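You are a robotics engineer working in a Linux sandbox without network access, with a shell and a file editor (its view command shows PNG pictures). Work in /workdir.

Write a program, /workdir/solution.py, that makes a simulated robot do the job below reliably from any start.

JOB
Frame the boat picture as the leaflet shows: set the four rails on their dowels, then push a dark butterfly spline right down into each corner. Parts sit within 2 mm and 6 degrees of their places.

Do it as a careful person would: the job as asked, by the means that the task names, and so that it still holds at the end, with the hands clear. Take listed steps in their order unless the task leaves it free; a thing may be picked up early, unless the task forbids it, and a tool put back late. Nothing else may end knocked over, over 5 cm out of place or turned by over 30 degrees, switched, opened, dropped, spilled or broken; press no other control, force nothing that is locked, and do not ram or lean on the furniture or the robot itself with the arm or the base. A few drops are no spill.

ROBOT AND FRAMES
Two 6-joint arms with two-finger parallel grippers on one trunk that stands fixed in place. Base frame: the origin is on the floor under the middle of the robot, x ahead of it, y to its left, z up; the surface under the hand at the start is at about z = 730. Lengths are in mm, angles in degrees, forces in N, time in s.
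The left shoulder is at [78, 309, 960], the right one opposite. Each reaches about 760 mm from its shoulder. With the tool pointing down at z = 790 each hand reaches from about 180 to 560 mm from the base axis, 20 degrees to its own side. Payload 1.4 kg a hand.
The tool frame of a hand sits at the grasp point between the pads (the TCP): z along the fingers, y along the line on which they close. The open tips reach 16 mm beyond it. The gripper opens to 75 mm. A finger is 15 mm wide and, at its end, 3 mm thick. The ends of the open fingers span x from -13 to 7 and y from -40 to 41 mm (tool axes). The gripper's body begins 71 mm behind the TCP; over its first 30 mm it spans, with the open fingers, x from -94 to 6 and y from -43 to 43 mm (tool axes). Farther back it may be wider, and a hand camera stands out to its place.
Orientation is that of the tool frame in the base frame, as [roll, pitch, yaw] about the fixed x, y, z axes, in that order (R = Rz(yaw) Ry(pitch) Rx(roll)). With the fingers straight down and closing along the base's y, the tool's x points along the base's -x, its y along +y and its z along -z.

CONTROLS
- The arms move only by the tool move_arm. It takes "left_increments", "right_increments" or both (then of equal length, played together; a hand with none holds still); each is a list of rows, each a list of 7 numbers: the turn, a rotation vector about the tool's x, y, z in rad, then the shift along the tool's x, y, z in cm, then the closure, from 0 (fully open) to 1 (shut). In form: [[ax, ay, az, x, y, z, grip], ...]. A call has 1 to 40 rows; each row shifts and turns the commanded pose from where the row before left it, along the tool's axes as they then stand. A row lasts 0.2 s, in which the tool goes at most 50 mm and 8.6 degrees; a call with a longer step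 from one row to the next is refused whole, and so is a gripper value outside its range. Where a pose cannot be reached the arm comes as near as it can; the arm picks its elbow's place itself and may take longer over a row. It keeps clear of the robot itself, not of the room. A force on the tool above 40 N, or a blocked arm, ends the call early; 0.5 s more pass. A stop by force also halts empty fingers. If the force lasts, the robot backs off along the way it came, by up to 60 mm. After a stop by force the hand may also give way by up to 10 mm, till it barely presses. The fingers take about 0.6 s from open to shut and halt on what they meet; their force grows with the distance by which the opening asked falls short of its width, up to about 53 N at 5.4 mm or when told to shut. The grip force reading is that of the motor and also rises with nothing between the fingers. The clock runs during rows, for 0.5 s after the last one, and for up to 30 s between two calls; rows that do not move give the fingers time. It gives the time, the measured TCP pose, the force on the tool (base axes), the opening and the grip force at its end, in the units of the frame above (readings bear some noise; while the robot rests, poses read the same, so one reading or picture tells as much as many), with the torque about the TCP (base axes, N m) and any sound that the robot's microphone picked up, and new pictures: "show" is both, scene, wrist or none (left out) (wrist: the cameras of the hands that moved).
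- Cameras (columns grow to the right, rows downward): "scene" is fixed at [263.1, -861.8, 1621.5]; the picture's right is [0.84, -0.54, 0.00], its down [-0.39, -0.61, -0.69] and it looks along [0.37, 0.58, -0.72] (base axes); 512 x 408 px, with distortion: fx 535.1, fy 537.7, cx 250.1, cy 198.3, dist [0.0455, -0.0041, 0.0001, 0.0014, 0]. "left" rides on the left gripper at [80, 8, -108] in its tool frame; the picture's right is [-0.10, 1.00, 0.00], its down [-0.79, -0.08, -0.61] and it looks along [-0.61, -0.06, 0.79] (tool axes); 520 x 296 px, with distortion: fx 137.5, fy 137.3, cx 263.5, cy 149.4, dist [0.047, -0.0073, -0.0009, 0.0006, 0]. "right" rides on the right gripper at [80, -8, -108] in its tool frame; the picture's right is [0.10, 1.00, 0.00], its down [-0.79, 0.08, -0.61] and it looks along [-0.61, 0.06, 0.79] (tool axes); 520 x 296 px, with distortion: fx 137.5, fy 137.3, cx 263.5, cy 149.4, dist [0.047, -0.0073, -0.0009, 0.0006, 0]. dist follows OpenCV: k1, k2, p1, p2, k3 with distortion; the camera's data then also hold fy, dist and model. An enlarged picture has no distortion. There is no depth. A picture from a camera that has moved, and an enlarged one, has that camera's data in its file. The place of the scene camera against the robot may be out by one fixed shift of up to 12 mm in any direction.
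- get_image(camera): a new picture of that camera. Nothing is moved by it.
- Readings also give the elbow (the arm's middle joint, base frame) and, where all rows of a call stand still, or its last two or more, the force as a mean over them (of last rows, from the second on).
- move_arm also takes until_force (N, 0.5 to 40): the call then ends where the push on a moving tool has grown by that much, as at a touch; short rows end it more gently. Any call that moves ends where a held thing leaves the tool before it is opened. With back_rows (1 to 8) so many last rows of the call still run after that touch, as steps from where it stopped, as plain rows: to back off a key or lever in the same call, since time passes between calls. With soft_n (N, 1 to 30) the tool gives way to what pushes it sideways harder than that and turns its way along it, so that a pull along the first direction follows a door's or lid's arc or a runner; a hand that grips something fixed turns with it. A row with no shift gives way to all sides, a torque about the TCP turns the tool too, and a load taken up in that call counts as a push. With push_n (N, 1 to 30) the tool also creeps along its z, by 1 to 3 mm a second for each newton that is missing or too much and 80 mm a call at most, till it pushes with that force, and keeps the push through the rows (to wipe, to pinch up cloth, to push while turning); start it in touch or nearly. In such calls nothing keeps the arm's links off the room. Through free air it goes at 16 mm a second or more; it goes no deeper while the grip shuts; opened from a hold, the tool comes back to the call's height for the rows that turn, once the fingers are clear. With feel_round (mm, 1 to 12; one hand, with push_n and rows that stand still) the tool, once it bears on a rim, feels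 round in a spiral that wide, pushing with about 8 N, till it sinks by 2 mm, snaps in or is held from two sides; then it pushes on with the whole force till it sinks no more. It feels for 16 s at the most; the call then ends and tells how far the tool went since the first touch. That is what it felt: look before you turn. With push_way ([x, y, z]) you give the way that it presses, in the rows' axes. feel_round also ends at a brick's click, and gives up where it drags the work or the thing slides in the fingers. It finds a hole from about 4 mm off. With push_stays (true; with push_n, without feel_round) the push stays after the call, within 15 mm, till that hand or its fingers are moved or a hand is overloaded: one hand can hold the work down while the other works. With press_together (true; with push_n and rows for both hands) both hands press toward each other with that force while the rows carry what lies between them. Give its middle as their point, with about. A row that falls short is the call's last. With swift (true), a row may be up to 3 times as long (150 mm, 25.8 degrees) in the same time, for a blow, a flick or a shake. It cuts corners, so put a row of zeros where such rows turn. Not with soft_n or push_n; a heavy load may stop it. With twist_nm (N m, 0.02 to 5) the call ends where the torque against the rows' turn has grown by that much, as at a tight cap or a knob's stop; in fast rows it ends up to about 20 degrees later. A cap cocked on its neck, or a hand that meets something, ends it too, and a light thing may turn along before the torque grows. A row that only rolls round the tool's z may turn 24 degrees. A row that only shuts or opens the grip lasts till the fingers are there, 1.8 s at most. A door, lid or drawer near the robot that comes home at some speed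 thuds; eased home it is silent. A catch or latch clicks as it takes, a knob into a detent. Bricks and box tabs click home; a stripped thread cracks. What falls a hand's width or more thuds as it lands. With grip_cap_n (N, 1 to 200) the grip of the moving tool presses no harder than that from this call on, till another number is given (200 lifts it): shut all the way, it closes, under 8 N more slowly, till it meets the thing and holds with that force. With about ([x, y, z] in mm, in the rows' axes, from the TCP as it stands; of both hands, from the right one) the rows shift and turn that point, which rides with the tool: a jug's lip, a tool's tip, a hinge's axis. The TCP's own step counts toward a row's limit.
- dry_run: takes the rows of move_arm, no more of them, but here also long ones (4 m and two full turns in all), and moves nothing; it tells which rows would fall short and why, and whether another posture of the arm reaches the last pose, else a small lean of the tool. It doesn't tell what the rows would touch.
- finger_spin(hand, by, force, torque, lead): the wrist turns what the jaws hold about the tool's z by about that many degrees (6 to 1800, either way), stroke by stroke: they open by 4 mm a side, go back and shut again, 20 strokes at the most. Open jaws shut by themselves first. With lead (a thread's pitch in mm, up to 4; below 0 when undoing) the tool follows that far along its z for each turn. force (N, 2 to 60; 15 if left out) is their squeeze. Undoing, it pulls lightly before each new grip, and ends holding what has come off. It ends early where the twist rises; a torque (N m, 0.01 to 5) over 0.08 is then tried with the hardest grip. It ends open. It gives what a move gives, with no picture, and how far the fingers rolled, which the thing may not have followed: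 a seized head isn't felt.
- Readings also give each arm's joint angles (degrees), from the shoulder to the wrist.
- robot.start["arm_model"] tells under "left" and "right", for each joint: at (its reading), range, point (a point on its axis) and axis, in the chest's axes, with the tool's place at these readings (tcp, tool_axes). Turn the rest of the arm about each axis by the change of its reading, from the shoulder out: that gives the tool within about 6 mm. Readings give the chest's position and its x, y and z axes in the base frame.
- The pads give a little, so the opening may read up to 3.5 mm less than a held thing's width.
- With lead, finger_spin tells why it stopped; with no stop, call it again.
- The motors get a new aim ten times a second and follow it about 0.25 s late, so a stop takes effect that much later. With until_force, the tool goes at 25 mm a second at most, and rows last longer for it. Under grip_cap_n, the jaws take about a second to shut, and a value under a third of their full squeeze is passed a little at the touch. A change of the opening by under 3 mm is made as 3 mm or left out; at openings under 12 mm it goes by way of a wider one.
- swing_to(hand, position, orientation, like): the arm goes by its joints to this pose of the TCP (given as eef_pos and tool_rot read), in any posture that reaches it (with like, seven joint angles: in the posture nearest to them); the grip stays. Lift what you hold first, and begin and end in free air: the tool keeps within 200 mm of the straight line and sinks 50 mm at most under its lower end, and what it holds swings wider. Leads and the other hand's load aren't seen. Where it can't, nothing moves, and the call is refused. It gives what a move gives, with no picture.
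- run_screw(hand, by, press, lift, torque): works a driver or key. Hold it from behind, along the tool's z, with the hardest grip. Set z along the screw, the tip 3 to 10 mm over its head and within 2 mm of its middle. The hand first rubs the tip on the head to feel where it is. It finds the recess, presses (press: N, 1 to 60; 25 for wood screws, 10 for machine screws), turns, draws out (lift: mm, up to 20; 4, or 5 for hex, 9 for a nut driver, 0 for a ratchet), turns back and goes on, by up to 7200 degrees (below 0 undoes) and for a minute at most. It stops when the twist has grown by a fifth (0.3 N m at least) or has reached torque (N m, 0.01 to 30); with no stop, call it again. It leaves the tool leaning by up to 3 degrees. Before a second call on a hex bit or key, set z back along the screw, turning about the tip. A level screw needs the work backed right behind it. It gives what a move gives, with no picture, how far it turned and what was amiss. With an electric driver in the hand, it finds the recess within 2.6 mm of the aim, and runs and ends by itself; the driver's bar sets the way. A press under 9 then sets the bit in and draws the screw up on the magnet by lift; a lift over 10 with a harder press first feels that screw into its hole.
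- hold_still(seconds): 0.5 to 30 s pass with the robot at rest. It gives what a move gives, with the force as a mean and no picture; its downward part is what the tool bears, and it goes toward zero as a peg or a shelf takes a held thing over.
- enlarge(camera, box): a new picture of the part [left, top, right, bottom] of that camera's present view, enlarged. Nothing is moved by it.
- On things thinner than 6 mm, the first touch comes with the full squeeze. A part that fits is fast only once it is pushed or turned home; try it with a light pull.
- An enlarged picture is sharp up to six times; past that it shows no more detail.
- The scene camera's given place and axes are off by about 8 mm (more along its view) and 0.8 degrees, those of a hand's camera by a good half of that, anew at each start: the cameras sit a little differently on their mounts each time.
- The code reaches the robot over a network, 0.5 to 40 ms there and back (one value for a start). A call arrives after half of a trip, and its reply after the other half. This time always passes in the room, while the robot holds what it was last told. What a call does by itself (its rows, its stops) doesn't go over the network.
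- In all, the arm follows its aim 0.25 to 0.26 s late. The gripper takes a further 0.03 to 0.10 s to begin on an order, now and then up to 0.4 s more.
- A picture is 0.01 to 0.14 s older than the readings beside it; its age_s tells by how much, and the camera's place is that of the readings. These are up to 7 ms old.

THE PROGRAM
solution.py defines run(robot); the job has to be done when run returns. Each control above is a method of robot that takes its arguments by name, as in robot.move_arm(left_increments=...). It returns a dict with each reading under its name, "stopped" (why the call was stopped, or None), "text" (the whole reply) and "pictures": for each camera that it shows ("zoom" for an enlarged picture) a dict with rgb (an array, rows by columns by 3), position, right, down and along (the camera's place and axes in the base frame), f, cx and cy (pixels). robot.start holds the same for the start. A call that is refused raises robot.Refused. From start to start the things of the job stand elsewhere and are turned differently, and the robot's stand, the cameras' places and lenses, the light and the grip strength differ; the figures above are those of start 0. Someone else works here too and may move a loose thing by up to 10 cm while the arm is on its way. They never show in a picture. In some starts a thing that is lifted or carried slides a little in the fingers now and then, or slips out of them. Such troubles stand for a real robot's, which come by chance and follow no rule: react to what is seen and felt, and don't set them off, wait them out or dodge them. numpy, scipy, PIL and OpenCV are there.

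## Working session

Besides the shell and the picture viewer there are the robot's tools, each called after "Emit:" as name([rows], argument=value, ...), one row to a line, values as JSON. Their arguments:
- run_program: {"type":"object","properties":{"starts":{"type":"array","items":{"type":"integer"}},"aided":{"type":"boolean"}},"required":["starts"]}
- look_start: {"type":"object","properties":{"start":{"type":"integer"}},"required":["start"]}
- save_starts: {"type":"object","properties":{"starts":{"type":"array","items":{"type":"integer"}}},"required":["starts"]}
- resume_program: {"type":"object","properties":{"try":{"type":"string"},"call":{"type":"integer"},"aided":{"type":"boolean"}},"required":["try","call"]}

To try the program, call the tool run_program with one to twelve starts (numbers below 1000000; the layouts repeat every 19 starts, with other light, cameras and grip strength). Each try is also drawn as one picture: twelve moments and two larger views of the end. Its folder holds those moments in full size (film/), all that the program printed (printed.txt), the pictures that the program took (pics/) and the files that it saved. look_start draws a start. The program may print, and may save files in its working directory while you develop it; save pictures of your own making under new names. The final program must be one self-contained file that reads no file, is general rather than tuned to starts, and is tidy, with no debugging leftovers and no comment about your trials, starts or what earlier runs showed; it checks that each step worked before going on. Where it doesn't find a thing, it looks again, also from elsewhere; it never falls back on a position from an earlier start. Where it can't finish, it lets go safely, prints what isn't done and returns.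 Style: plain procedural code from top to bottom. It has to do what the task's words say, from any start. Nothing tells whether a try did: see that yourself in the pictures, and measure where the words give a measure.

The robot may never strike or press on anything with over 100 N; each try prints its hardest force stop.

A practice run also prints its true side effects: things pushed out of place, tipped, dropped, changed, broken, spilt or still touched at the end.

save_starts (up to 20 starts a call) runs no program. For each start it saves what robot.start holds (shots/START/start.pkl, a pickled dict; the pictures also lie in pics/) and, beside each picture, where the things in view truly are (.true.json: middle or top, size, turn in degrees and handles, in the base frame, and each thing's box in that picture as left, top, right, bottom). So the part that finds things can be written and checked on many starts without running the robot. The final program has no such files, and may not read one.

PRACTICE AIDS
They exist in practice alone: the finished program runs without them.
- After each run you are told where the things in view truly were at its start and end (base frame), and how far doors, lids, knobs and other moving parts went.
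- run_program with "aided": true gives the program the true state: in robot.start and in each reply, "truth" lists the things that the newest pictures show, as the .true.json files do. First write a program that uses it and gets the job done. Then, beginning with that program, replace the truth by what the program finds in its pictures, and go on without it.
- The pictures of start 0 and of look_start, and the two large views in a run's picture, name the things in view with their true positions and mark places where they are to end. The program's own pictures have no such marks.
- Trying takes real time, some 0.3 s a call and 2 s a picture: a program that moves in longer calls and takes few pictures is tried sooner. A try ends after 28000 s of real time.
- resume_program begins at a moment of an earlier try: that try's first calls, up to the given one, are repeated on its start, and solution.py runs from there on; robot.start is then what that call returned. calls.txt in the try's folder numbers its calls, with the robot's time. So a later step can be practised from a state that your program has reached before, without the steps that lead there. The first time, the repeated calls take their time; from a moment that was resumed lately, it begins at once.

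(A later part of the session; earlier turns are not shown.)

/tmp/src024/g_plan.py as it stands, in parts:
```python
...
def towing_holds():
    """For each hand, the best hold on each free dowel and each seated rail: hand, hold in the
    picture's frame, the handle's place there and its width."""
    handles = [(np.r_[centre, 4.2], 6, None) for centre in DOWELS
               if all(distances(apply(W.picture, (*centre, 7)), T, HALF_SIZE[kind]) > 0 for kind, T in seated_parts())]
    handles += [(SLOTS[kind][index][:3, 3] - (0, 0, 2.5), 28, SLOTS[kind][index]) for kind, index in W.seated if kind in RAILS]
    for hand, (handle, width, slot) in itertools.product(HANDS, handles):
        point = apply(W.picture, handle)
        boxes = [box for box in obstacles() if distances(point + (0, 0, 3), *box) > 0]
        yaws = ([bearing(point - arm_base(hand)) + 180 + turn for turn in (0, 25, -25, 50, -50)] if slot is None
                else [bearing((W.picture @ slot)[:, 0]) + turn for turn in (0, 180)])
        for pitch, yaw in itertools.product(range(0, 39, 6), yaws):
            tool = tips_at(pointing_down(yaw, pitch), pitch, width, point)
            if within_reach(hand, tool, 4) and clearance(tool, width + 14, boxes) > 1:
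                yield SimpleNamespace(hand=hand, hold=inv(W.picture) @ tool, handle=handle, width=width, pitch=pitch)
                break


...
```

```bash
cd /workdir; for s in 12 4 18 15; do echo "=== $s"; grep -nE "shove|STAGED|drag|rake|tow" runs/025_start$s/notes.txt | cut -c1-260 | head -50; cat runs/025_start$s/printed.txt | head; done; cat stage1.py
```

```text
=== 12
45:96 shove right [636.7, -279.0, 742.0] [1.0, 0.0, 0.0] 73.26 31
58:113 shove left [641.8, 333.6, 742.0] [1.0, 0.0, 0.0] 74.23 35
71:128 STAGED [617.8, -5.9, 743.5]
77:167 tow right 18 25.46 216.65 [-246.3, 53.7, 0.0] [-96.0, 33.0, 4.2] 1 [370.42, 33.16, 10.56, 9.57]
100:193 tow right 18 20.46 216.65 [-246.3, 53.7, 0.0] [-96.0, 33.0, 4.2] 0 [370.42, 33.16, 10.56, 9.57]
120:216 tow left 0 10.37 111.34 [-131.7, 40.0, 0.0] [-96.0, 33.0, 4.2] 0 [368.7, 36.26, 5.45, 5.9]
140:240 tow right 0 6.98 29.67 [-7.0, -39.3, 0.0] [52.0, -77.0, 4.2] 0 [376.2, 21.38, 7.66, 2.61]
144:248 tow right 0 6.84 48.67 [30.6, -82.7, 0.0] [52.0, -77.0, 4.2] 0 [376.45, 21.6, 7.46, 2.56]
178:290 drag [725.9, 335.0, 737.8] [43.0, [717.6, 265.4, 758.0], [[-0.0, -111.5, -0.0], [-140.0, -0.0, -0.0]]]
186:299    dragged [3.6, -0.8, -1.1] [-2.2, -0.7, -8.0] [-8.7, 0.0, 4.5]
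187:300    dragged [1.3, -115.3, -3.3] [-0.7, 0.4, -5.1] [-9.5, 2.5, 2.9]
188:301    dragged [-142.2, -114.3, -10.8] [3.0, -0.4, 2.3] [4.2, -1.1, -3.5]
203:365 drag [728.3, 322.0, 738.1] [43.0, [720.0, 252.6, 758.6], [[-0.0, -96.5, -0.0], [-140.0, -0.0, -0.0]]]
211:374    dragged [-0.1, 0.3, -6.9] [2.4, -1.1, -1.8] [-8.7, -0.2, 3.2]
212:375    dragged [2.0, -99.3, -2.2] [-0.4, 0.2, -5.8] [-11.2, 2.3, 2.8]
213:376    dragged [-142.4, -98.0, -12.0] [4.2, -0.8, 3.9] [5.2, -1.3, -3.1]
216:383 drag [717.2, -283.1, 737.6] [39.0, [709.9, -214.1, 758.3], [[0.0, 113.6, 0.0], [-140.0, -0.0, -0.0]]]
227:395    dragged [2.6, 1.0, -1.9] [-3.8, -1.2, -10.1] [-5.6, -0.9, 6.1]
228:396    dragged [1.0, 114.2, -8.8] [-0.9, -2.1, -4.2] [-11.2, -3.6, 2.5]
229:397    dragged [-142.8, 111.8, -14.0] [1.8, 0.4, 1.5] [6.1, 1.2, -2.2]
241:429 tow left 0 5.42 10.73 [-9.3, -11.3, 0.0] [-52.0, -77.0, 4.2] 0 [372.13, 10.82, 7.07, 4.28]
259:455 drag [719.5, -253.5, 737.4] [39.0, [712.6, -184.9, 758.2], [[0.0, 82.0, 0.0], [-140.0, -0.0, -0.0]]]
268:465    dragged [4.1, 1.2, -1.8] [-3.6, -1.5, -8.6] [-9.7, -1.0, 5.8]
269:466    dragged [3.5, 82.5, -4.9] [-2.0, -1.6, -6.2] [-11.8, -3.0, 2.7]
270:467    dragged [-142.6, 81.4, -13.9] [3.0, -0.4, 3.3] [5.3, 2.2, -2.6]
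272:473 drag [720.0, -232.9, 737.4] [43.0, [712.6, -164.6, 757.9], [[0.0, 63.4, 0.0], [-140.0, -0.0, -0.0]]]
280:482    dragged [-0.9, -0.3, -8.0] [1.5, 0.4, -2.3] [-7.0, -0.2, 2.9]
281:483    dragged [3.6, 63.6, -4.9] [-2.3, -0.7, -6.0] [-10.8, -3.5, 3.3]
282:484    dragged [-142.3, 62.3, -15.3] [2.8, 0.7, 5.0] [4.9, 1.0, -3.1]
284:490 drag [719.6, -232.2, 737.2] [43.0, [712.2, -163.9, 757.4], [[0.0, 62.8, 0.0], [-140.0, -0.0, -0.0]]]
293:500    dragged [0.5, 0.7, -8.1] [0.8, -0.2, -0.6] [-7.0, -0.8, 2.2]
294:501    dragged [3.9, 63.0, -3.2] [-1.9, -0.4, -6.2] [-10.7, -2.6, 2.2]
295:502    dragged [-141.1, 61.6, -13.3] [2.2, 1.1, 4.4] [5.3, 1.2, -4.1]
297:508 drag [719.5, -232.6, 736.4] [39.0, [712.7, -164.2, 757.7], [[0.0, 63.1, 0.0], [-140.0, -0.0, -0.0]]]
302:523 drag [719.9, -234.7, 737.1] [43.0, [712.8, -166.4, 757.7], [[0.0, 65.2, 0.0], [-140.0, -0.0, -0.0]]]
305:530 rake [720.1, -231.6, 739.3] 39.0 76.0 [-1.0, -0.0, -0.0] 0
321:551 tow right 0 6.13 28.6 [-7.2, -49.8, 0.0] [52.0, -77.0, 4.2] 0 [377.59, -28.69, -2.63, 2.06]
338:573 drag [684.8, -236.3, 737.1] [31.0, [677.5, -167.7, 759.0], [[0.0, 64.8, 0.0], [-140.0, -0.0, -0.0]]]
349:585    dragged [5.3, 2.2, -1.9] [-5.8, -1.1, -9.2] [-1.0, 0.3, 5.5]
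350:586    dragged [9.1, 65.0, -1.6] [-8.8, 0.2, -10.2] [-7.9, -3.3, 5.4]
351:587    dragged [-140.4, 64.1, -13.8] [-0.3, 1.2, 2.5] [4.5, 1.1, -3.0]
353:593 drag [695.3, -188.7, 736.7] [31.0, [666.4, -124.3, 758.6], [[0.0, 21.0, 0.0], [-140.0, -0.0, -0.0]]]
362:603    dragged [4.7, 0.9, -2.2] [-3.6, -1.6, -7.6] [-9.2, -1.0, 6.6]
363:604    dragged [9.2, 21.0, -1.5] [-7.8, -0.9, -8.5] [-9.2, -3.2, 3.7]
364:605    dragged [-141.4, 19.5, -13.0] [1.9, 0.7, 3.4] [5.4, 1.3, -3.9]
366:611 drag [681.1, -184.5, 737.1] [23.0, [643.8, -124.1, 759.5], [[-1.0, 18.9, 0.0], [-139.8, -7.3, -0.0]]]
377:623    dragged [3.7, 2.5, -1.8] [-4.2, -0.7, -7.3] [-5.9, -1.4, 6.7]
378:624    dragged [7.8, 20.9, -1.4] [-9.1, -0.4, -7.9] [-10.5, -5.0, 4.4]
379:625    dragged [-143.0, 13.0, -12.5] [0.9, 0.3, 3.6] [5.2, 0.8, -2.6]
381:631 drag [670.0, -166.1, 736.0] None
[0, 0, 2]
calls 2000 cpu 256 t 2521.1
=== 4
37:94 shove right [602.6, -238.5, 742.0] [1.0, 0.1, 0.0] 71.25 23
51:112 shove left [605.9, 379.2, 742.0] [1.0, 0.0, 0.0] 74.14 23
66:129 STAGED [610.1, 88.6, 742.6]
72:168 tow left 6 14.9 241.39 [-252.1, -131.9, 0.0] [-52.0, 77.0, 4.2] 0 [386.66, 30.85, 60.2, 1.58]
95:195 tow right 0 8.09 172.74 [-164.0, 11.5, 0.0] [-96.0, -33.0, 4.2] 0 [374.89, 28.95, 4.82, 0.27]
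119:223 tow left 0 5.62 44.48 [-31.3, -0.7, 0.0] [-52.0, 77.0, 4.2] 0 [376.03, 23.44, 4.62, 1.58]
152:264 drag [695.7, 383.9, 737.9] [31.0, [692.6, 313.8, 759.9], [[-0.0, -114.4, -0.0], [-140.0, -0.0, -0.0]]]
161:274    dragged [3.7, -0.3, -1.8] [-1.5, 1.9, -7.7] [-1.2, 0.4, 3.8]
162:275    dragged [3.8, -115.6, -4.5] [-1.9, 3.0, -4.8] [-3.1, 0.1, 2.1]
163:276    dragged [-141.7, -111.7, -10.4] [2.8, 0.6, 1.9] [5.9, -0.6, -3.7]
165:282 rake [691.9, 356.1, 743.8] 36.0 100.0 [-1.0, -0.1, -0.0] 0
185:336 drag [598.9, 349.0, 736.5] [15.0, [592.5, 279.2, 759.0], [[-4.5, -86.3, 0.0], [-139.8, 7.3, 0.0]]]
194:346    dragged [0.4, -2.0, -1.9] [-0.2, 0.8, -8.8] [-0.5, 1.4, 13.0]
195:347    dragged [8.1, -84.3, -1.3] [-12.3, -2.9, -9.3] [5.1, 3.3, 4.3]
196:348    dragged [-147.8, -78.8, -10.1] [3.2, 0.4, -0.0] [4.4, 0.3, -2.4]
261:428 drag [688.1, -234.5, 737.1] [27.0, [680.3, -304.4, 760.1], [[5.8, -110.6, -0.0], [-139.8, -7.3, -0.0]]]
274:442    dragged [2.9, 0.3, -1.5] [-1.5, -1.4, -5.1] [-4.8, -0.5, 3.7]
275:443    dragged [9.4, -111.7, -2.3] [-2.2, 0.8, -4.7] [-7.4, 1.6, 2.0]
276:444    dragged [-135.4, -119.0, -8.1] [2.2, -0.2, 1.7] [5.5, -1.4, -3.5]
280:450 drag [687.9, -240.2, 736.7] [27.0, [680.5, -310.1, 759.7], [[5.6, -107.0, -0.0], [-139.8, -7.3, -0.0]]]
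291:462    dragged [3.1, 0.3, -2.1] [-1.6, -0.2, -8.7] [-0.6, 1.1, 4.6]
292:463    dragged [6.7, -106.7, -8.0] [0.5, 0.4, -3.1] [2.8, -0.1, 0.2]
293:464    dragged [-136.4, -113.8, -11.9] [3.2, -0.7, 1.3] [4.7, -0.7, -2.7]
297:470 drag [688.5, -255.3, 736.8] [31.0, [680.3, -325.0, 759.5], [[4.8, -91.9, -0.0], [-139.8, -7.3, -0.0]]]
306:480    dragged [3.2, -0.1, -2.2] [-1.8, -0.0, -8.4] [-5.1, -0.3, 4.6]
307:481    dragged [8.4, -92.7, -4.5] [-2.1, 1.4, -6.4] [-10.7, 1.9, 1.6]
308:482    dragged [-138.0, -100.5, -12.2] [4.0, 1.0, 1.9] [4.4, -0.5, -2.9]
312:488 drag [689.5, -274.4, 736.6] [31.0, [681.8, -344.0, 759.4], [[3.8, -72.7, -0.0], [-139.8, -7.3, -0.0]]]
319:496    dragged [3.8, 0.6, -1.9] [-1.3, 1.8, -7.0] [-0.6, 0.8, 4.4]
320:497    dragged [8.6, -71.5, -3.3] [-2.3, 1.7, -6.0] [-10.4, 2.4, 2.4]
321:498    dragged [-138.6, -78.6, -9.8] [4.6, 0.5, 1.1] [4.4, -0.1, -3.0]
325:504 drag [690.0, -286.1, 736.8] [31.0, [682.4, -355.6, 759.6], [[3.2, -61.0, -0.0], [-139.8, -7.3, -0.0]]]
333:513    dragged [3.5, -0.0, -1.7] [-0.9, 1.3, -8.5] [-1.1, 0.6, 4.1]
334:514    dragged [9.2, -60.6, -1.1] [-3.4, 1.3, -9.3] [-10.2, 1.9, 2.2]
335:515    dragged [-137.9, -68.7, -10.8] [3.4, 1.1, 0.9] [5.0, 0.3, -2.2]
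338:521 drag [689.3, -302.2, 737.2] [31.0, [681.2, -371.5, 760.0], [[2.4, -45.0, -0.0], [-139.8, -7.3, -0.0]]]
347:531    dragged [3.2, 0.3, -2.1] [-1.7, 1.1, -8.4] [-5.0, 0.2, 4.1]
348:532    dragged [9.0, -43.9, -1.5] [-5.1, 0.5, -9.2] [-10.5, 2.3, 3.0]
349:533    dragged [-141.1, -52.7, -11.7] [4.7, 1.1, 1.5] [5.8, -0.5, -4.4]
352:539 drag [667.8, -328.2, 736.3] [23.0, [647.7, -395.7, 759.6], [[-0.0, -24.0, -0.0], [-140.0, -0.0, -0.0]]]
360:548    dragged [3.1, -1.8, -2.0] [-0.1, 3.1, -9.9] [-1.5, -0.2, 5.1]
361:549    dragged [8.1, -24.0, -1.6] [-5.1, 1.5, -10.3] [-9.2, 2.0, 4.1]
362:550    dragged [-140.6, -26.1, -11.6] [3.1, 2.7, 0.3] [5.0, 0.3, -2.8]
366:553 tow left 0 16.67 35.1 [-35.9, -15.7, 0.0] [-52.0, -77.0, 4.2] 0 [357.53, 5.32, 0.35, 13.47]
384:578 drag [659.4, -349.4, 736.7] [19.0, [634.7, -415.5, 760.3], [[-107.9, 21.2, 0.0]]]
393:588    dragged [2.5, -0.8, -2.8] [-1.6, 3.7, -11.4] [-2.9, 0.5, 9.0]
394:589    dragged [-110.1, 20.3, -14.1] [2.7, 2.8, 0.4] [5.9, -0.7, -3.3]
399:595 rake [655.5, -350.1, 735.5] 21.0 52.47 [-1.0, 0.2, -0.0] 0
628:864 tow left 0 45.64 19.47 [-32.9, 1.1, 0.0] [0.0, 77.0, 4.5] 0 [328.62, 7.01, -1.03, 38.04]
648:926 tow left 0 -4.26 43.61 [44.1, 12.3, 0.0] [0.0, 77.0, 4.5] 0 [378.86, 19.0, 0.64, -9.57]
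[0, 0, 0]
calls 1160 cpu 264 t 1802.6
=== 18
41:100 shove left [655.4, 291.2, 742.0] [1.0, 0.1, 0.0] 72.55 39
53:113 shove right [592.6, -20.2, 736.0] [1.0, 0.0, -0.0] 65.65 43
72:136 STAGED [731.8, -18.1, 744.1]
78:175 tow left 42 34.33 313.9 [-358.4, -78.1, 0.0] [52.0, 77.0, 4.2] 0 [386.72, -42.06, 127.7, 8.17]
98:199 tow left 30 25.27 248.9 [-293.7, -63.4, 0.0] [52.0, 77.0, 4.2] 0 [386.6, -40.36, 128.75, 10.26]
115:219 tow right 18 15.58 201.38 [-272.5, 18.8, 0.0] [-52.0, 77.0, 4.2] 0 [370.1, -42.49, 74.49, 1.07]
134:242 tow left 0 -0.4 139.47 [-139.6, 52.5, 0.0] [52.0, 77.0, 4.2] 1 [378.57, 33.51, 99.56, -10.27]
155:267 tow left 0 -5.4 139.47 [-139.6, 52.5, 0.0] [52.0, 77.0, 4.2] 0 [378.57, 33.51, 99.56, -10.27]
192:312 drag [737.3, 295.7, 737.8] [51.0, [731.4, 226.8, 756.9], [[5.9, -112.7, -0.0], [-139.8, -7.3, -0.0]]]
202:323    dragged [5.9, -0.9, 2.4] [-4.8, -2.6, -8.6] [-8.4, 0.1, 5.7]
203:324    dragged [13.1, -115.3, 2.1] [-5.9, -0.8, -8.5] [-11.1, 3.2, 4.4]
204:325    dragged [-127.8, -123.9, 0.4] [-5.6, 1.0, -6.8] [4.9, -0.8, -1.8]
[0, 0, 0]
calls 917 cpu 46 t 1142.8
=== 15
40:95 shove right [619.6, -372.2, 742.0] [1.0, -0.2, -0.0] 73.87 31
52:111 shove left [618.3, 317.0, 742.0] [0.9, 0.4, 0.0] 74.52 23
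69:130 STAGED [632.2, -46.6, 742.5]
75:169 tow left 36 8.16 299.21 [-336.0, 13.8, 0.0] [52.0, 77.0, 4.2] 0 [377.98, 20.24, 98.7, -13.43]
95:194 tow left 18 0.32 228.43 [-255.6, 9.8, 0.0] [52.0, 77.0, 4.2] 0 [378.03, 20.35, 98.77, -13.52]
117:219 tow left 0 -7.35 112.59 [-141.6, 18.5, 0.0] [52.0, 77.0, 4.2] 0 [376.49, 29.24, 96.63, -17.24]
154:263 drag [710.2, 354.0, 737.4] [27.0, [680.6, 418.6, 759.9], [[-39.9, 104.0, 0.0], [-130.7, -50.2, -0.0]]]
165:275    dragged [3.4, 1.1, -3.1] [-3.9, -1.1, -5.6] [-10.1, -1.4, 5.3]
166:276    dragged [-27.4, 103.9, -1.4] [-12.9, -1.3, -6.4] [9.6, 0.6, 1.2]
167:277    dragged [-158.5, 55.3, -2.8] [-12.6, -3.7, -5.5] [3.6, 1.4, -0.3]
276:408 drag [701.9, -388.5, 737.4] [39.0, [703.5, -318.9, 758.6], [[17.6, 111.1, -0.0], [-138.3, 21.9, 0.0]]]
284:417    dragged [3.2, 0.5, -1.7] [-4.2, 0.0, -6.9] [-10.2, 1.5, 5.3]
285:418    dragged [19.7, 113.1, -3.7] [-3.1, -1.5, -5.5] [-6.9, -0.9, 2.7]
286:419    dragged [-124.1, 135.0, -12.6] [1.6, -1.8, 4.1] [5.4, 0.7, -3.8]
291:455 drag [709.7, -371.6, 738.0] [39.0, [710.7, -302.1, 759.2], [[14.9, 94.1, -0.0], [-138.3, 21.9, 0.0]]]
298:463    dragged [4.0, -0.8, -2.8] [-5.5, -0.7, -6.6] [-10.8, -0.2, 6.1]
299:464    dragged [17.3, 93.8, -3.4] [-3.9, -1.3, -6.6] [-12.1, -0.9, 3.2]
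300:465    dragged [-127.8, 115.4, -12.6] [2.2, -1.2, 3.3] [5.1, 1.3, -3.1]
306:501 drag [716.7, -353.8, 738.3] [43.0, [714.5, -284.3, 758.8], [[12.0, 75.5, -0.0], [-138.3, 21.9, 0.0]]]
314:510    dragged [3.1, -0.8, -2.2] [-3.1, -0.1, -6.2] [-9.7, -0.3, 5.7]
315:511    dragged [14.9, 75.1, -1.9] [-3.0, -0.6, -6.9] [-10.5, -1.0, 2.3]
316:512    dragged [-128.7, 96.9, -13.5] [1.6, -0.8, 5.4] [6.3, 0.0, -4.0]
322:548 drag [718.8, -348.2, 737.9] [43.0, [716.5, -278.7, 758.3], [[11.1, 69.9, -0.0], [-138.3, 21.9, 0.0]]]
332:559    dragged [2.5, -0.3, -2.6] [-2.7, 0.1, -6.5] [-8.7, -0.2, 4.9]
333:560    dragged [14.2, 70.2, -5.0] [-3.3, -0.4, -4.5] [-11.5, -1.8, 2.7]
334:561    dragged [-130.5, 91.3, -13.7] [2.3, 0.1, 4.8] [4.3, 0.2, -4.5]
339:567 drag [720.4, -335.2, 737.7] [43.0, [718.2, -265.9, 758.2], [[9.0, 57.0, -0.0], [-138.3, 21.9, 0.0]]]
349:578    dragged [3.3, 0.9, -1.9] [-5.0, 0.2, -8.2] [-6.6, -0.4, 5.1]
350:579    dragged [15.0, 56.7, -1.9] [-7.6, 1.3, -8.6] [-10.6, -1.4, 3.7]
351:580    dragged [-131.7, 78.7, -13.8] [0.1, 1.0, 4.0] [5.1, 0.0, -3.2]
356:586 drag [724.3, -311.4, 737.7] [43.0, [722.3, -242.4, 758.2], [[5.3, 33.2, -0.0], [-138.3, 21.9, 0.0]]]
365:596    dragged [2.4, 1.7, -1.7] [-2.6, -0.9, -6.3] [-5.4, 0.0, 4.8]
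366:597    dragged [9.4, 33.0, -1.2] [-4.3, 0.9, -7.0] [-10.8, -1.1, 3.1]
367:598    dragged [-135.9, 55.5, -12.3] [1.9, 0.1, 4.8] [4.7, -0.2, -3.8]
371:604 drag [715.7, -300.3, 737.9] [35.0, [704.9, -231.1, 759.6], [[4.0, 25.0, -0.0], [-138.3, 21.9, 0.0]]]
379:613    dragged [4.0, -0.3, -2.5] [-3.6, 0.3, -6.5] [-1.3, 0.0, 5.6]
380:614    dragged [10.7, 24.6, -2.2] [-6.3, 0.4, -7.0] [-11.7, -1.5, 3.3]
381:615    dragged [-138.0, 45.8, -13.8] [3.3, 0.8, 5.3] [5.8, 0.4, -3.6]
386:621 drag [709.8, -286.5, 737.4] [35.0, [694.6, -217.8, 759.1], [[2.0, 19.3, -0.0], [-139.2, 14.6, 0.0]]]
395:631    dragged [3.4, 0.1, -2.3] [-4.5, 1.7, -6.8] [-7.1, -0.5, 5.5]
396:632    dragged [6.6, 19.7, -1.9] [-5.7, 1.4, -7.3] [-10.7, -1.8, 2.8]
397:633    dragged [-141.0, 35.1, -12.4] [2.0, 0.5, 3.9] [4.9, -0.4, -3.2]
400:639 drag [704.9, -267.9, 737.4] [31.0, [685.4, -200.2, 759.4], [[-108.7, -16.9, 0.0]]]
413:653    dragged [1.9, 0.4, -1.7] [-1.2, -0.1, -5.5] [-8.8, -0.5, 4.8]
414:654    dragged [-108.9, -17.2, -9.8] [0.3, 0.6, 3.2] [6.1, 0.6, -2.7]
419:660 drag [702.4, -268.3, 738.4] [31.0, [681.7, -200.8, 760.8], [[-108.7, -16.9, 0.0]]]
427:669    dragged [3.4, -0.1, -2.0] [-3.5, -0.4, -6.5] [-3.1, -0.1, 4.8]
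428:670    dragged [-110.8, -17.2, -11.5] [1.5, -0.2, 3.8] [5.2, 0.2, -3.3]
432:673 tow right 0 -15.4 55.51 [22.4, -87.5, 0.0] [-96.0, 33.0, 4.2] 0 [392.78, -54.52, 107.4, -19.36]
449:693 tow left 0 -7.36 45.71 [63.1, 19.4, 0.0] [96.0, -33.0, 4.2] 0 [392.02, -41.49, 110.11, -14.1]
[0, 0, 0]
calls 1284 cpu 139 t 1767.5

# ---- practice only: first push the long rails off their boards, and a far picture farther
def shove(hand, point, way, length):
    set_opening(hand, 0)
    for lean, flip in itertools.product(range(15, 56, 4), (1, -1)):
        tool = tips_at(pointing_down(bearing(way) + 90 * flip, 0, -lean * flip), 0, 0, point)
        if within_reach(hand, tool, 1) and within_reach(hand, shifted(tool, way * length), 1): break
    else:
        note("cannot shove"); return
    note("shove", hand, point, way, length, lean)
    travel(hand, raised(tool, HOVER)); settle(hand, raised(tool, 14), 1.5); settle(hand, tool, 1.2)
    slide(hand, way * length); push(hand, -6 * way); lift(hand, HOVER)
def _run(robot):
    start_up(robot); calibrate(); survey()
    for rail in loose("long"):
        hand = nearer_hand(rail.T[:3, 3]); examine(rail)
        board = min(W.boards, key=lambda b: apart(b, rail.T)[0])
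        out = max((g * board[:3, a] for a in (0, 1) for g in (1, -1)), key=lambda w: w[0])
        if abs(rail.T[:3, 0] @ out) < 0.15:
            shove(hand, flat(rail.T[:3, 3]) - out * 22 + (0, 0, 742), out, 8 + 123 + 14 + 9 - out @ (rail.T - board)[:3, 3])
    if W.picture[0, 3] > 680:
        hand = nearer_hand(W.picture[:3, 3])
        out = max((g * W.picture[:3, a] for a in (0, 1) for g in (1, -1)), key=lambda w: w[0])
        half = 91 if abs(out @ W.picture[:3, 1]) > 0.7 else 110
        shove(hand, flat(W.picture[:3, 3]) - out * (half + 10) + (0, 0, 736), out, 10 + 745 + 0.25 * abs(W.picture[1, 3]) - W.picture[0, 3])
        W.place += 1
    for hand in HANDS: stow(hand)
    W.parts, W.surveys = [], 0
    find_picture("left")
    note("STAGED", W.picture[:3, 3])
    assemble()
    for hand in HANDS: stow(hand)
    print([len(open_slots(k)) for k in KINDS])
```

```bash
cd /workdir; mkdir -p /tmp/src025; cp src/*.py /tmp/src025/; cp /tmp/src024/*.py src/; sed -i 's/itertools.product(range(0, 39, 6), yaws)/itertools.product((*range(0, 43, 6), 46), yaws)/' src/g_plan.py; diff -r src /tmp/src024; sh mk.sh; cp -r /tmp/src024 ver/src024; cat mk.sh; cat src/a_head.py src/b_arm.py
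```

```text
diff -r src/g_plan.py /tmp/src024/g_plan.py
256c256
<         for pitch, yaw in itertools.product((*range(0, 43, 6), 46), yaws):
---
>         for pitch, yaw in itertools.product(range(0, 39, 6), yaws):
cat src/*.py | grep -v '#dev$' > sol.py
cat src/*.py dev_tail.py > solution.py
"""Frame the boat picture: four rails onto their dowels, then a spline into each corner.

Lengths are in mm and angles in degrees. Poses are 4 x 4 matrices in the base frame.
Everything is found with the hand cameras, by fitting the edges of the parts' shapes.
"""
import functools
import itertools
import math
from types import SimpleNamespace

import cv2
import numpy as np
from scipy.ndimage import gaussian_filter1d

HANDS = ("left", "right")
SIDE = {"left": 1, "right": -1}

# The robot and all that is learnt about the scene during one run.
W = SimpleNamespace()


# ---------------------------------------------------------------- poses

def rx(deg):
    c, s = math.cos(math.radians(deg)), math.sin(math.radians(deg))
    return np.array([[1, 0, 0], [0, c, -s], [0, s, c]])


def ry(deg):
    c, s = math.cos(math.radians(deg)), math.sin(math.radians(deg))
    return np.array([[c, 0, s], [0, 1, 0], [-s, 0, c]])


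def rz(deg):
    c, s = math.cos(math.radians(deg)), math.sin(math.radians(deg))
    return np.array([[c, -s, 0], [s, c, 0], [0, 0, 1]])


def pose(R=None, p=(0, 0, 0)):
    T = np.eye(4)
    if R is not None:
        T[:3, :3] = R
    T[:3, 3] = p
    return T


def inv(T):
    return pose(T[:3, :3].T, -T[:3, :3].T @ T[:3, 3])


def apply(T, points):
    return np.asarray(points, float) @ T[:3, :3].T + T[:3, 3]


def shifted(T, by):
    return pose(T[:3, :3], T[:3, 3] + by)


def raised(T, by):
    return shifted(T, (0, 0, by))


def from_vector(v):
    """Pose from a shift and a rotation vector (rad)."""
    return pose(cv2.Rodrigues(np.array(v[3:], float))[0], v[:3])


def to_vector(T):
    R = T[:3, :3]
    axis = np.array([R[2, 1] - R[1, 2], R[0, 2] - R[2, 0], R[1, 0] - R[0, 1]]) / 2
    sine = np.linalg.norm(axis)
    return np.r_[T[:3, 3], axis * math.atan2(sine, (np.trace(R) - 1) / 2) / max(sine, 1e-12)]


def apart(A, B):
    """Distance and angle between two poses."""
    cosine = (np.trace(A[:3, :3].T @ B[:3, :3]) - 1) / 2
    return np.linalg.norm(A[:3, 3] - B[:3, 3]), math.degrees(math.acos(np.clip(cosine, -1, 1)))


def bearing(v):
    return math.degrees(math.atan2(v[1], v[0]))


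def tilt(v):
    """Angle between a line and the vertical."""
    return math.degrees(math.atan2(math.hypot(v[0], v[1]), abs(v[2])))


def flat(v):
    return np.array([v[0], v[1], 0.0])


def unit(v):
    return np.asarray(v, float) / max(np.linalg.norm(v), 1e-9)


def lined_up(R, axis, way):
    """Axes turned a little, so that one of them lies along a way."""
    return cv2.Rodrigues(np.cross(R[:, axis], way) * np.sign(R[:, axis] @ way))[0] @ R


def pointing_down(yaw, pitch=0, roll=0):
    """Tool axes with x along yaw; a positive pitch brings the camera's side down."""
    return rz(yaw) @ rx(180 + roll) @ ry(-pitch)


# ---------------------------------------------------------------- arms

UPPER_ARM, FOREARM, WRIST = 264.0, np.array([-60.0, 0, 245]), 74.0
FLANGE_TO_TCP = np.array([44, 0, 166.3])
STRAIGHTEST = 36.0       # the least angle that the elbow is given, so that the arm is never stretched out
FULL_OPENING = 75.0


def arm_base(hand):
    return W.chest + (60, 300 * SIDE[hand], 0)


def forward(hand, q):
    """Tool pose for the six joint angles."""
    R = rz(q[0])
    p = arm_base(hand) + R[:, 0] * 20
    R = R @ ry(q[1])
    p = p + R[:, 2] * UPPER_ARM
    R = R @ ry(q[2])
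    p = p + R @ FOREARM
    R = R @ ry(q[3])
    p = p + R[:, 2] * WRIST
    R = R @ rx(q[4]) @ rz(q[5])
    return pose(R, p + R @ FLANGE_TO_TCP)


def joints_for(hand, T):
    """Joint angles for a tool pose; beyond the arm's length the elbow's angle goes on falling."""
    w = T[:3, 3] - T[:3, :3] @ FLANGE_TO_TCP - arm_base(hand)
    swing = bearing(w)
    M = rz(-swing) @ T[:3, :3]
    dip = math.atan2(M[0, 2], M[2, 2]) % (2 * math.pi)
    u = math.hypot(w[0], w[1]) - 20 - WRIST * math.sin(dip)
    v = w[2] - WRIST * math.cos(dip)
    fore = math.hypot(FOREARM[0], FOREARM[2])
    cosine = (u * u + v * v - UPPER_ARM ** 2 - fore ** 2) / (2 * UPPER_ARM * fore)
    bend = math.acos(max(cosine, -1)) if cosine < 1 else 1 - cosine
    shoulder = math.atan2(u, v) - math.atan2(fore * math.sin(bend), UPPER_ARM + fore * math.cos(bend))
    elbow = bend + math.atan2(-FOREARM[0], FOREARM[2])
    side = math.asin(max(-1, min(1, -M[1, 2])))
    return np.r_[swing, np.degrees([shoulder, elbow, dip - shoulder - elbow, side, math.atan2(M[1, 0], M[1, 1])])]


def seat_error(hand, errors):
    """How the arm's base is shifted and tilted. Its errors are six joint offsets, a shift and a tilt."""
    base = pose(None, arm_base(hand))
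    return base @ pose(rx(errors[9]) @ ry(errors[10]), errors[6:9]) @ inv(base)


def set_errors(hand, errors):
    W.errors[hand], W.unseat[hand] = errors, inv(seat_error(hand, errors))


def corrected(hand, read, q, errors):
    """The true pose of a tool that is read, or commanded, at a pose with the joint angles q."""
    return seat_error(hand, errors) @ forward(hand, q + errors[:6]) @ inv(forward(hand, q)) @ read


def motor_angles(hand, T):
    return joints_for(hand, W.unseat[hand] @ T) - W.errors[hand][:6]


def slack(hand, T):
    """How many degrees the joints have to spare at a pose; below zero it is out of reach."""
    q = motor_angles(hand, T)
    return min(q[2] - W.straightest[hand] - 1, 150 - q[2], 85 - abs(q[3]), 70 - abs(q[4]), 115 - abs(q[5]))


def call(name, **arguments):
    """Use one of the robot's controls. Gives its reply, or None if it is refused."""
    try:
        reply = getattr(W.robot, name)(**arguments)
    except W.robot.Refused as refusal:
        print(f"The robot refused {name}: {refusal}")
        return None
    if "t" in reply:
        W.now = reply
    return reply


def read_pose(hand):
    roll, pitch, yaw = W.now[hand + "_tool_rot"]
    return pose(rz(yaw) @ ry(pitch) @ rx(roll), W.now[hand + "_eef_pos"])


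def read_joints(hand):
    a, s = W.now[hand + "_joint angles"], -SIDE[hand]
    return np.array([s * a[0], a[1], a[3], a[4], s * (a[5] - 90), s * a[6]])


def tool_pose(hand):
    return corrected(hand, read_pose(hand), read_joints(hand), W.errors[hand])


def aimed_pose(hand):
    return corrected(hand, W.aim[hand], joints_for(hand, W.aim[hand]), W.errors[hand])


def opening(hand):
    return W.now[hand + "_gripper_width"]


def play(hand, aims, rest=1):
    """Command the aims row by row. False if the robot stopped early or fell short."""
    rows, at = [], W.aim[hand]
    for aim in aims:
        v = to_vector(inv(at) @ aim)
        rows.append([*map(float, v[3:]), *map(float, v[:3] / 10), W.closure[hand]])
        at = aim
    rows += [[0.0] * 6 + [W.closure[hand]]] * rest
    for first in range(0, len(rows), 40):
        reply = call("move_arm", **{hand + "_increments": rows[first:first + 40]})
        if reply is None or reply["stopped"] or "out of reach" in reply["text"]:
            note("HALTED", reply and [l for l in reply["text"].split("\n") if "out of" in l])  #dev
            take_bearings(hand)
            return False
    W.aim[hand] = at
    return True


def take_bearings(hand):
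    """After a halt the commanded pose isn't known, so command a pose outright, with the elbow well bent."""
    elbow = read_joints(hand)[2]
    if W.now.get("stopped") and elbow < W.straightest[hand] + 1:
        W.straightest[hand] = float(np.clip(elbow + 4, W.straightest[hand], STRAIGHTEST + 8))
    call("hold_still", seconds=0.5)
    W.aim[hand] = attainable(hand, read_pose(hand))
    reply = call("swing_to", hand=hand, position=W.aim[hand][:3, 3].tolist(), orientation=W.now[hand + "_tool_rot"],
                 like=W.now[hand + "_joint angles"])
    if reply is None or reply["stopped"]:
        W.aim[hand] = read_pose(hand)


def attainable(hand, aim):
    """An aim, drawn in toward the arm and turned back from the wrist's stop as far as the joints need."""
    inward = -rz(joints_for(hand, aim)[0])[:, 0]
    for shift in np.arange(0, 90, 0.5):
        q = joints_for(hand, shifted(aim, shift * inward))
        if q[2] > W.straightest[hand] - 0.01 and q[3] < 87:
            return forward(hand, np.r_[q[:5], np.clip(q[5], -116.5, 116.5)])
    return aim


def path_to(hand, start, goal, speed):
    """Aims from start to goal: the wrist swings round the arm's base and the tool's height changes evenly."""
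    goal = attainable(hand, goal)
    q0, q1 = joints_for(hand, start), joints_for(hand, goal)
    base = arm_base(hand)
    r0, r1 = (np.linalg.norm((apply(T, -FLANGE_TO_TCP) - base)[:2]) for T in (start, goal))
    count = max(1, math.ceil(apart(start, goal)[0] / speed))
    while True:
        aims = []
        for s in np.arange(1, count) / count:
            q = q0 + s * (q1 - q0)
            R = forward(hand, q)[:3, :3]
            p = base + rz(q[0])[:, 0] * (r0 + s * (r1 - r0)) + R @ FLANGE_TO_TCP
            aims.append(attainable(hand, pose(R, (p[0], p[1], start[2, 3] + s * (goal[2, 3] - start[2, 3])))))
        aims.append(goal)
        steps = [apart(a, b) for a, b in zip([start] + aims, aims)]
        excess = max(max(d / 45, angle / min(8, speed / 4 + 1)) for d, angle in steps)
        if excess <= 1 or count > 150:
            return aims
        count = math.ceil(count * excess)


def move(hand, *goals, speed=30, rest=1):
    """Take the tool through the goals, at so many mm a row."""
    aims = [W.aim[hand]]
    for goal in goals:
        q = motor_angles(hand, goal)
        q[2] = max(q[2], 20)
        aims += path_to(hand, aims[-1], forward(hand, q), speed)
    return play(hand, aims[1:], rest)


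def nudge(hand, goal):
    """Shift the aim toward what the tool still lacks to a goal nearby. The last few mm count
    half, because the joints make up part of them by themselves."""
    lack = to_vector(inv(tool_pose(hand)) @ goal)
    lack[:3] -= 0.45 * np.clip(lack[:3], -4, 4)
    lack[3:] *= 0.7
    return play(hand, path_to(hand, W.aim[hand], W.aim[hand] @ from_vector(lack), 6))


def settle(hand, goal, within=1.0):
    """Make up for friction and sag until the tool is at a goal. False if something is in its way."""
    for step in range(6):
        distance, angle = apart(tool_pose(hand), goal)
        note("      settle", (tool_pose(hand) - goal)[:3, 3], angle, (aimed_pose(hand) - goal)[:3, 3], W.now[hand + "_contact_force"])  #dev
        if max(distance, angle) < within + 0.3 * max(step - 1, 0):
            return True
        if not nudge(hand, goal) or apart(tool_pose(hand), aimed_pose(hand))[0] > 11:
            return False
    return apart(tool_pose(hand), goal)[0] < 5


def push(hand, shift, speed=8, rest=1):
    """Shift the aim, whatever the tool meets."""
    return play(hand, path_to(hand, W.aim[hand], shifted(W.aim[hand], shift), speed), rest)


def lift(hand, by, speed=8):
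    return push(hand, (0, 0, by), speed)


def slide(hand, shift):
    """Drag what the fingers have along the table, then ease off the pull."""
    start, aim = tool_pose(hand)[:3, 3], W.aim[hand]
    for _ in range(int(np.linalg.norm(shift) / 22) + 3):
        lack = start + shift - tool_pose(hand)[:3, 3]
        note("      slide", lack, apart(tool_pose(hand), aim)[1], W.now[hand + "_contact_force"], opening(hand))  #dev
        step = flat(lack) * min(1, 22 / max(np.linalg.norm(lack), 1)) + (0, 0, 0.6 * lack[2])
        if np.linalg.norm(lack) < 4:
            break
        if not push(hand, step, rest=0):
            return
    eased = shifted(aim, flat(tool_pose(hand)[:3, 3] - start) + (0, 0, (W.aim[hand] - aim)[2, 3]))
    play(hand, path_to(hand, W.aim[hand], eased, 8))


def set_opening(hand, width):
    W.closure[hand] = float(np.clip(1 - width / FULL_OPENING, 0, 1))
    play(hand, [], rest=3)
```

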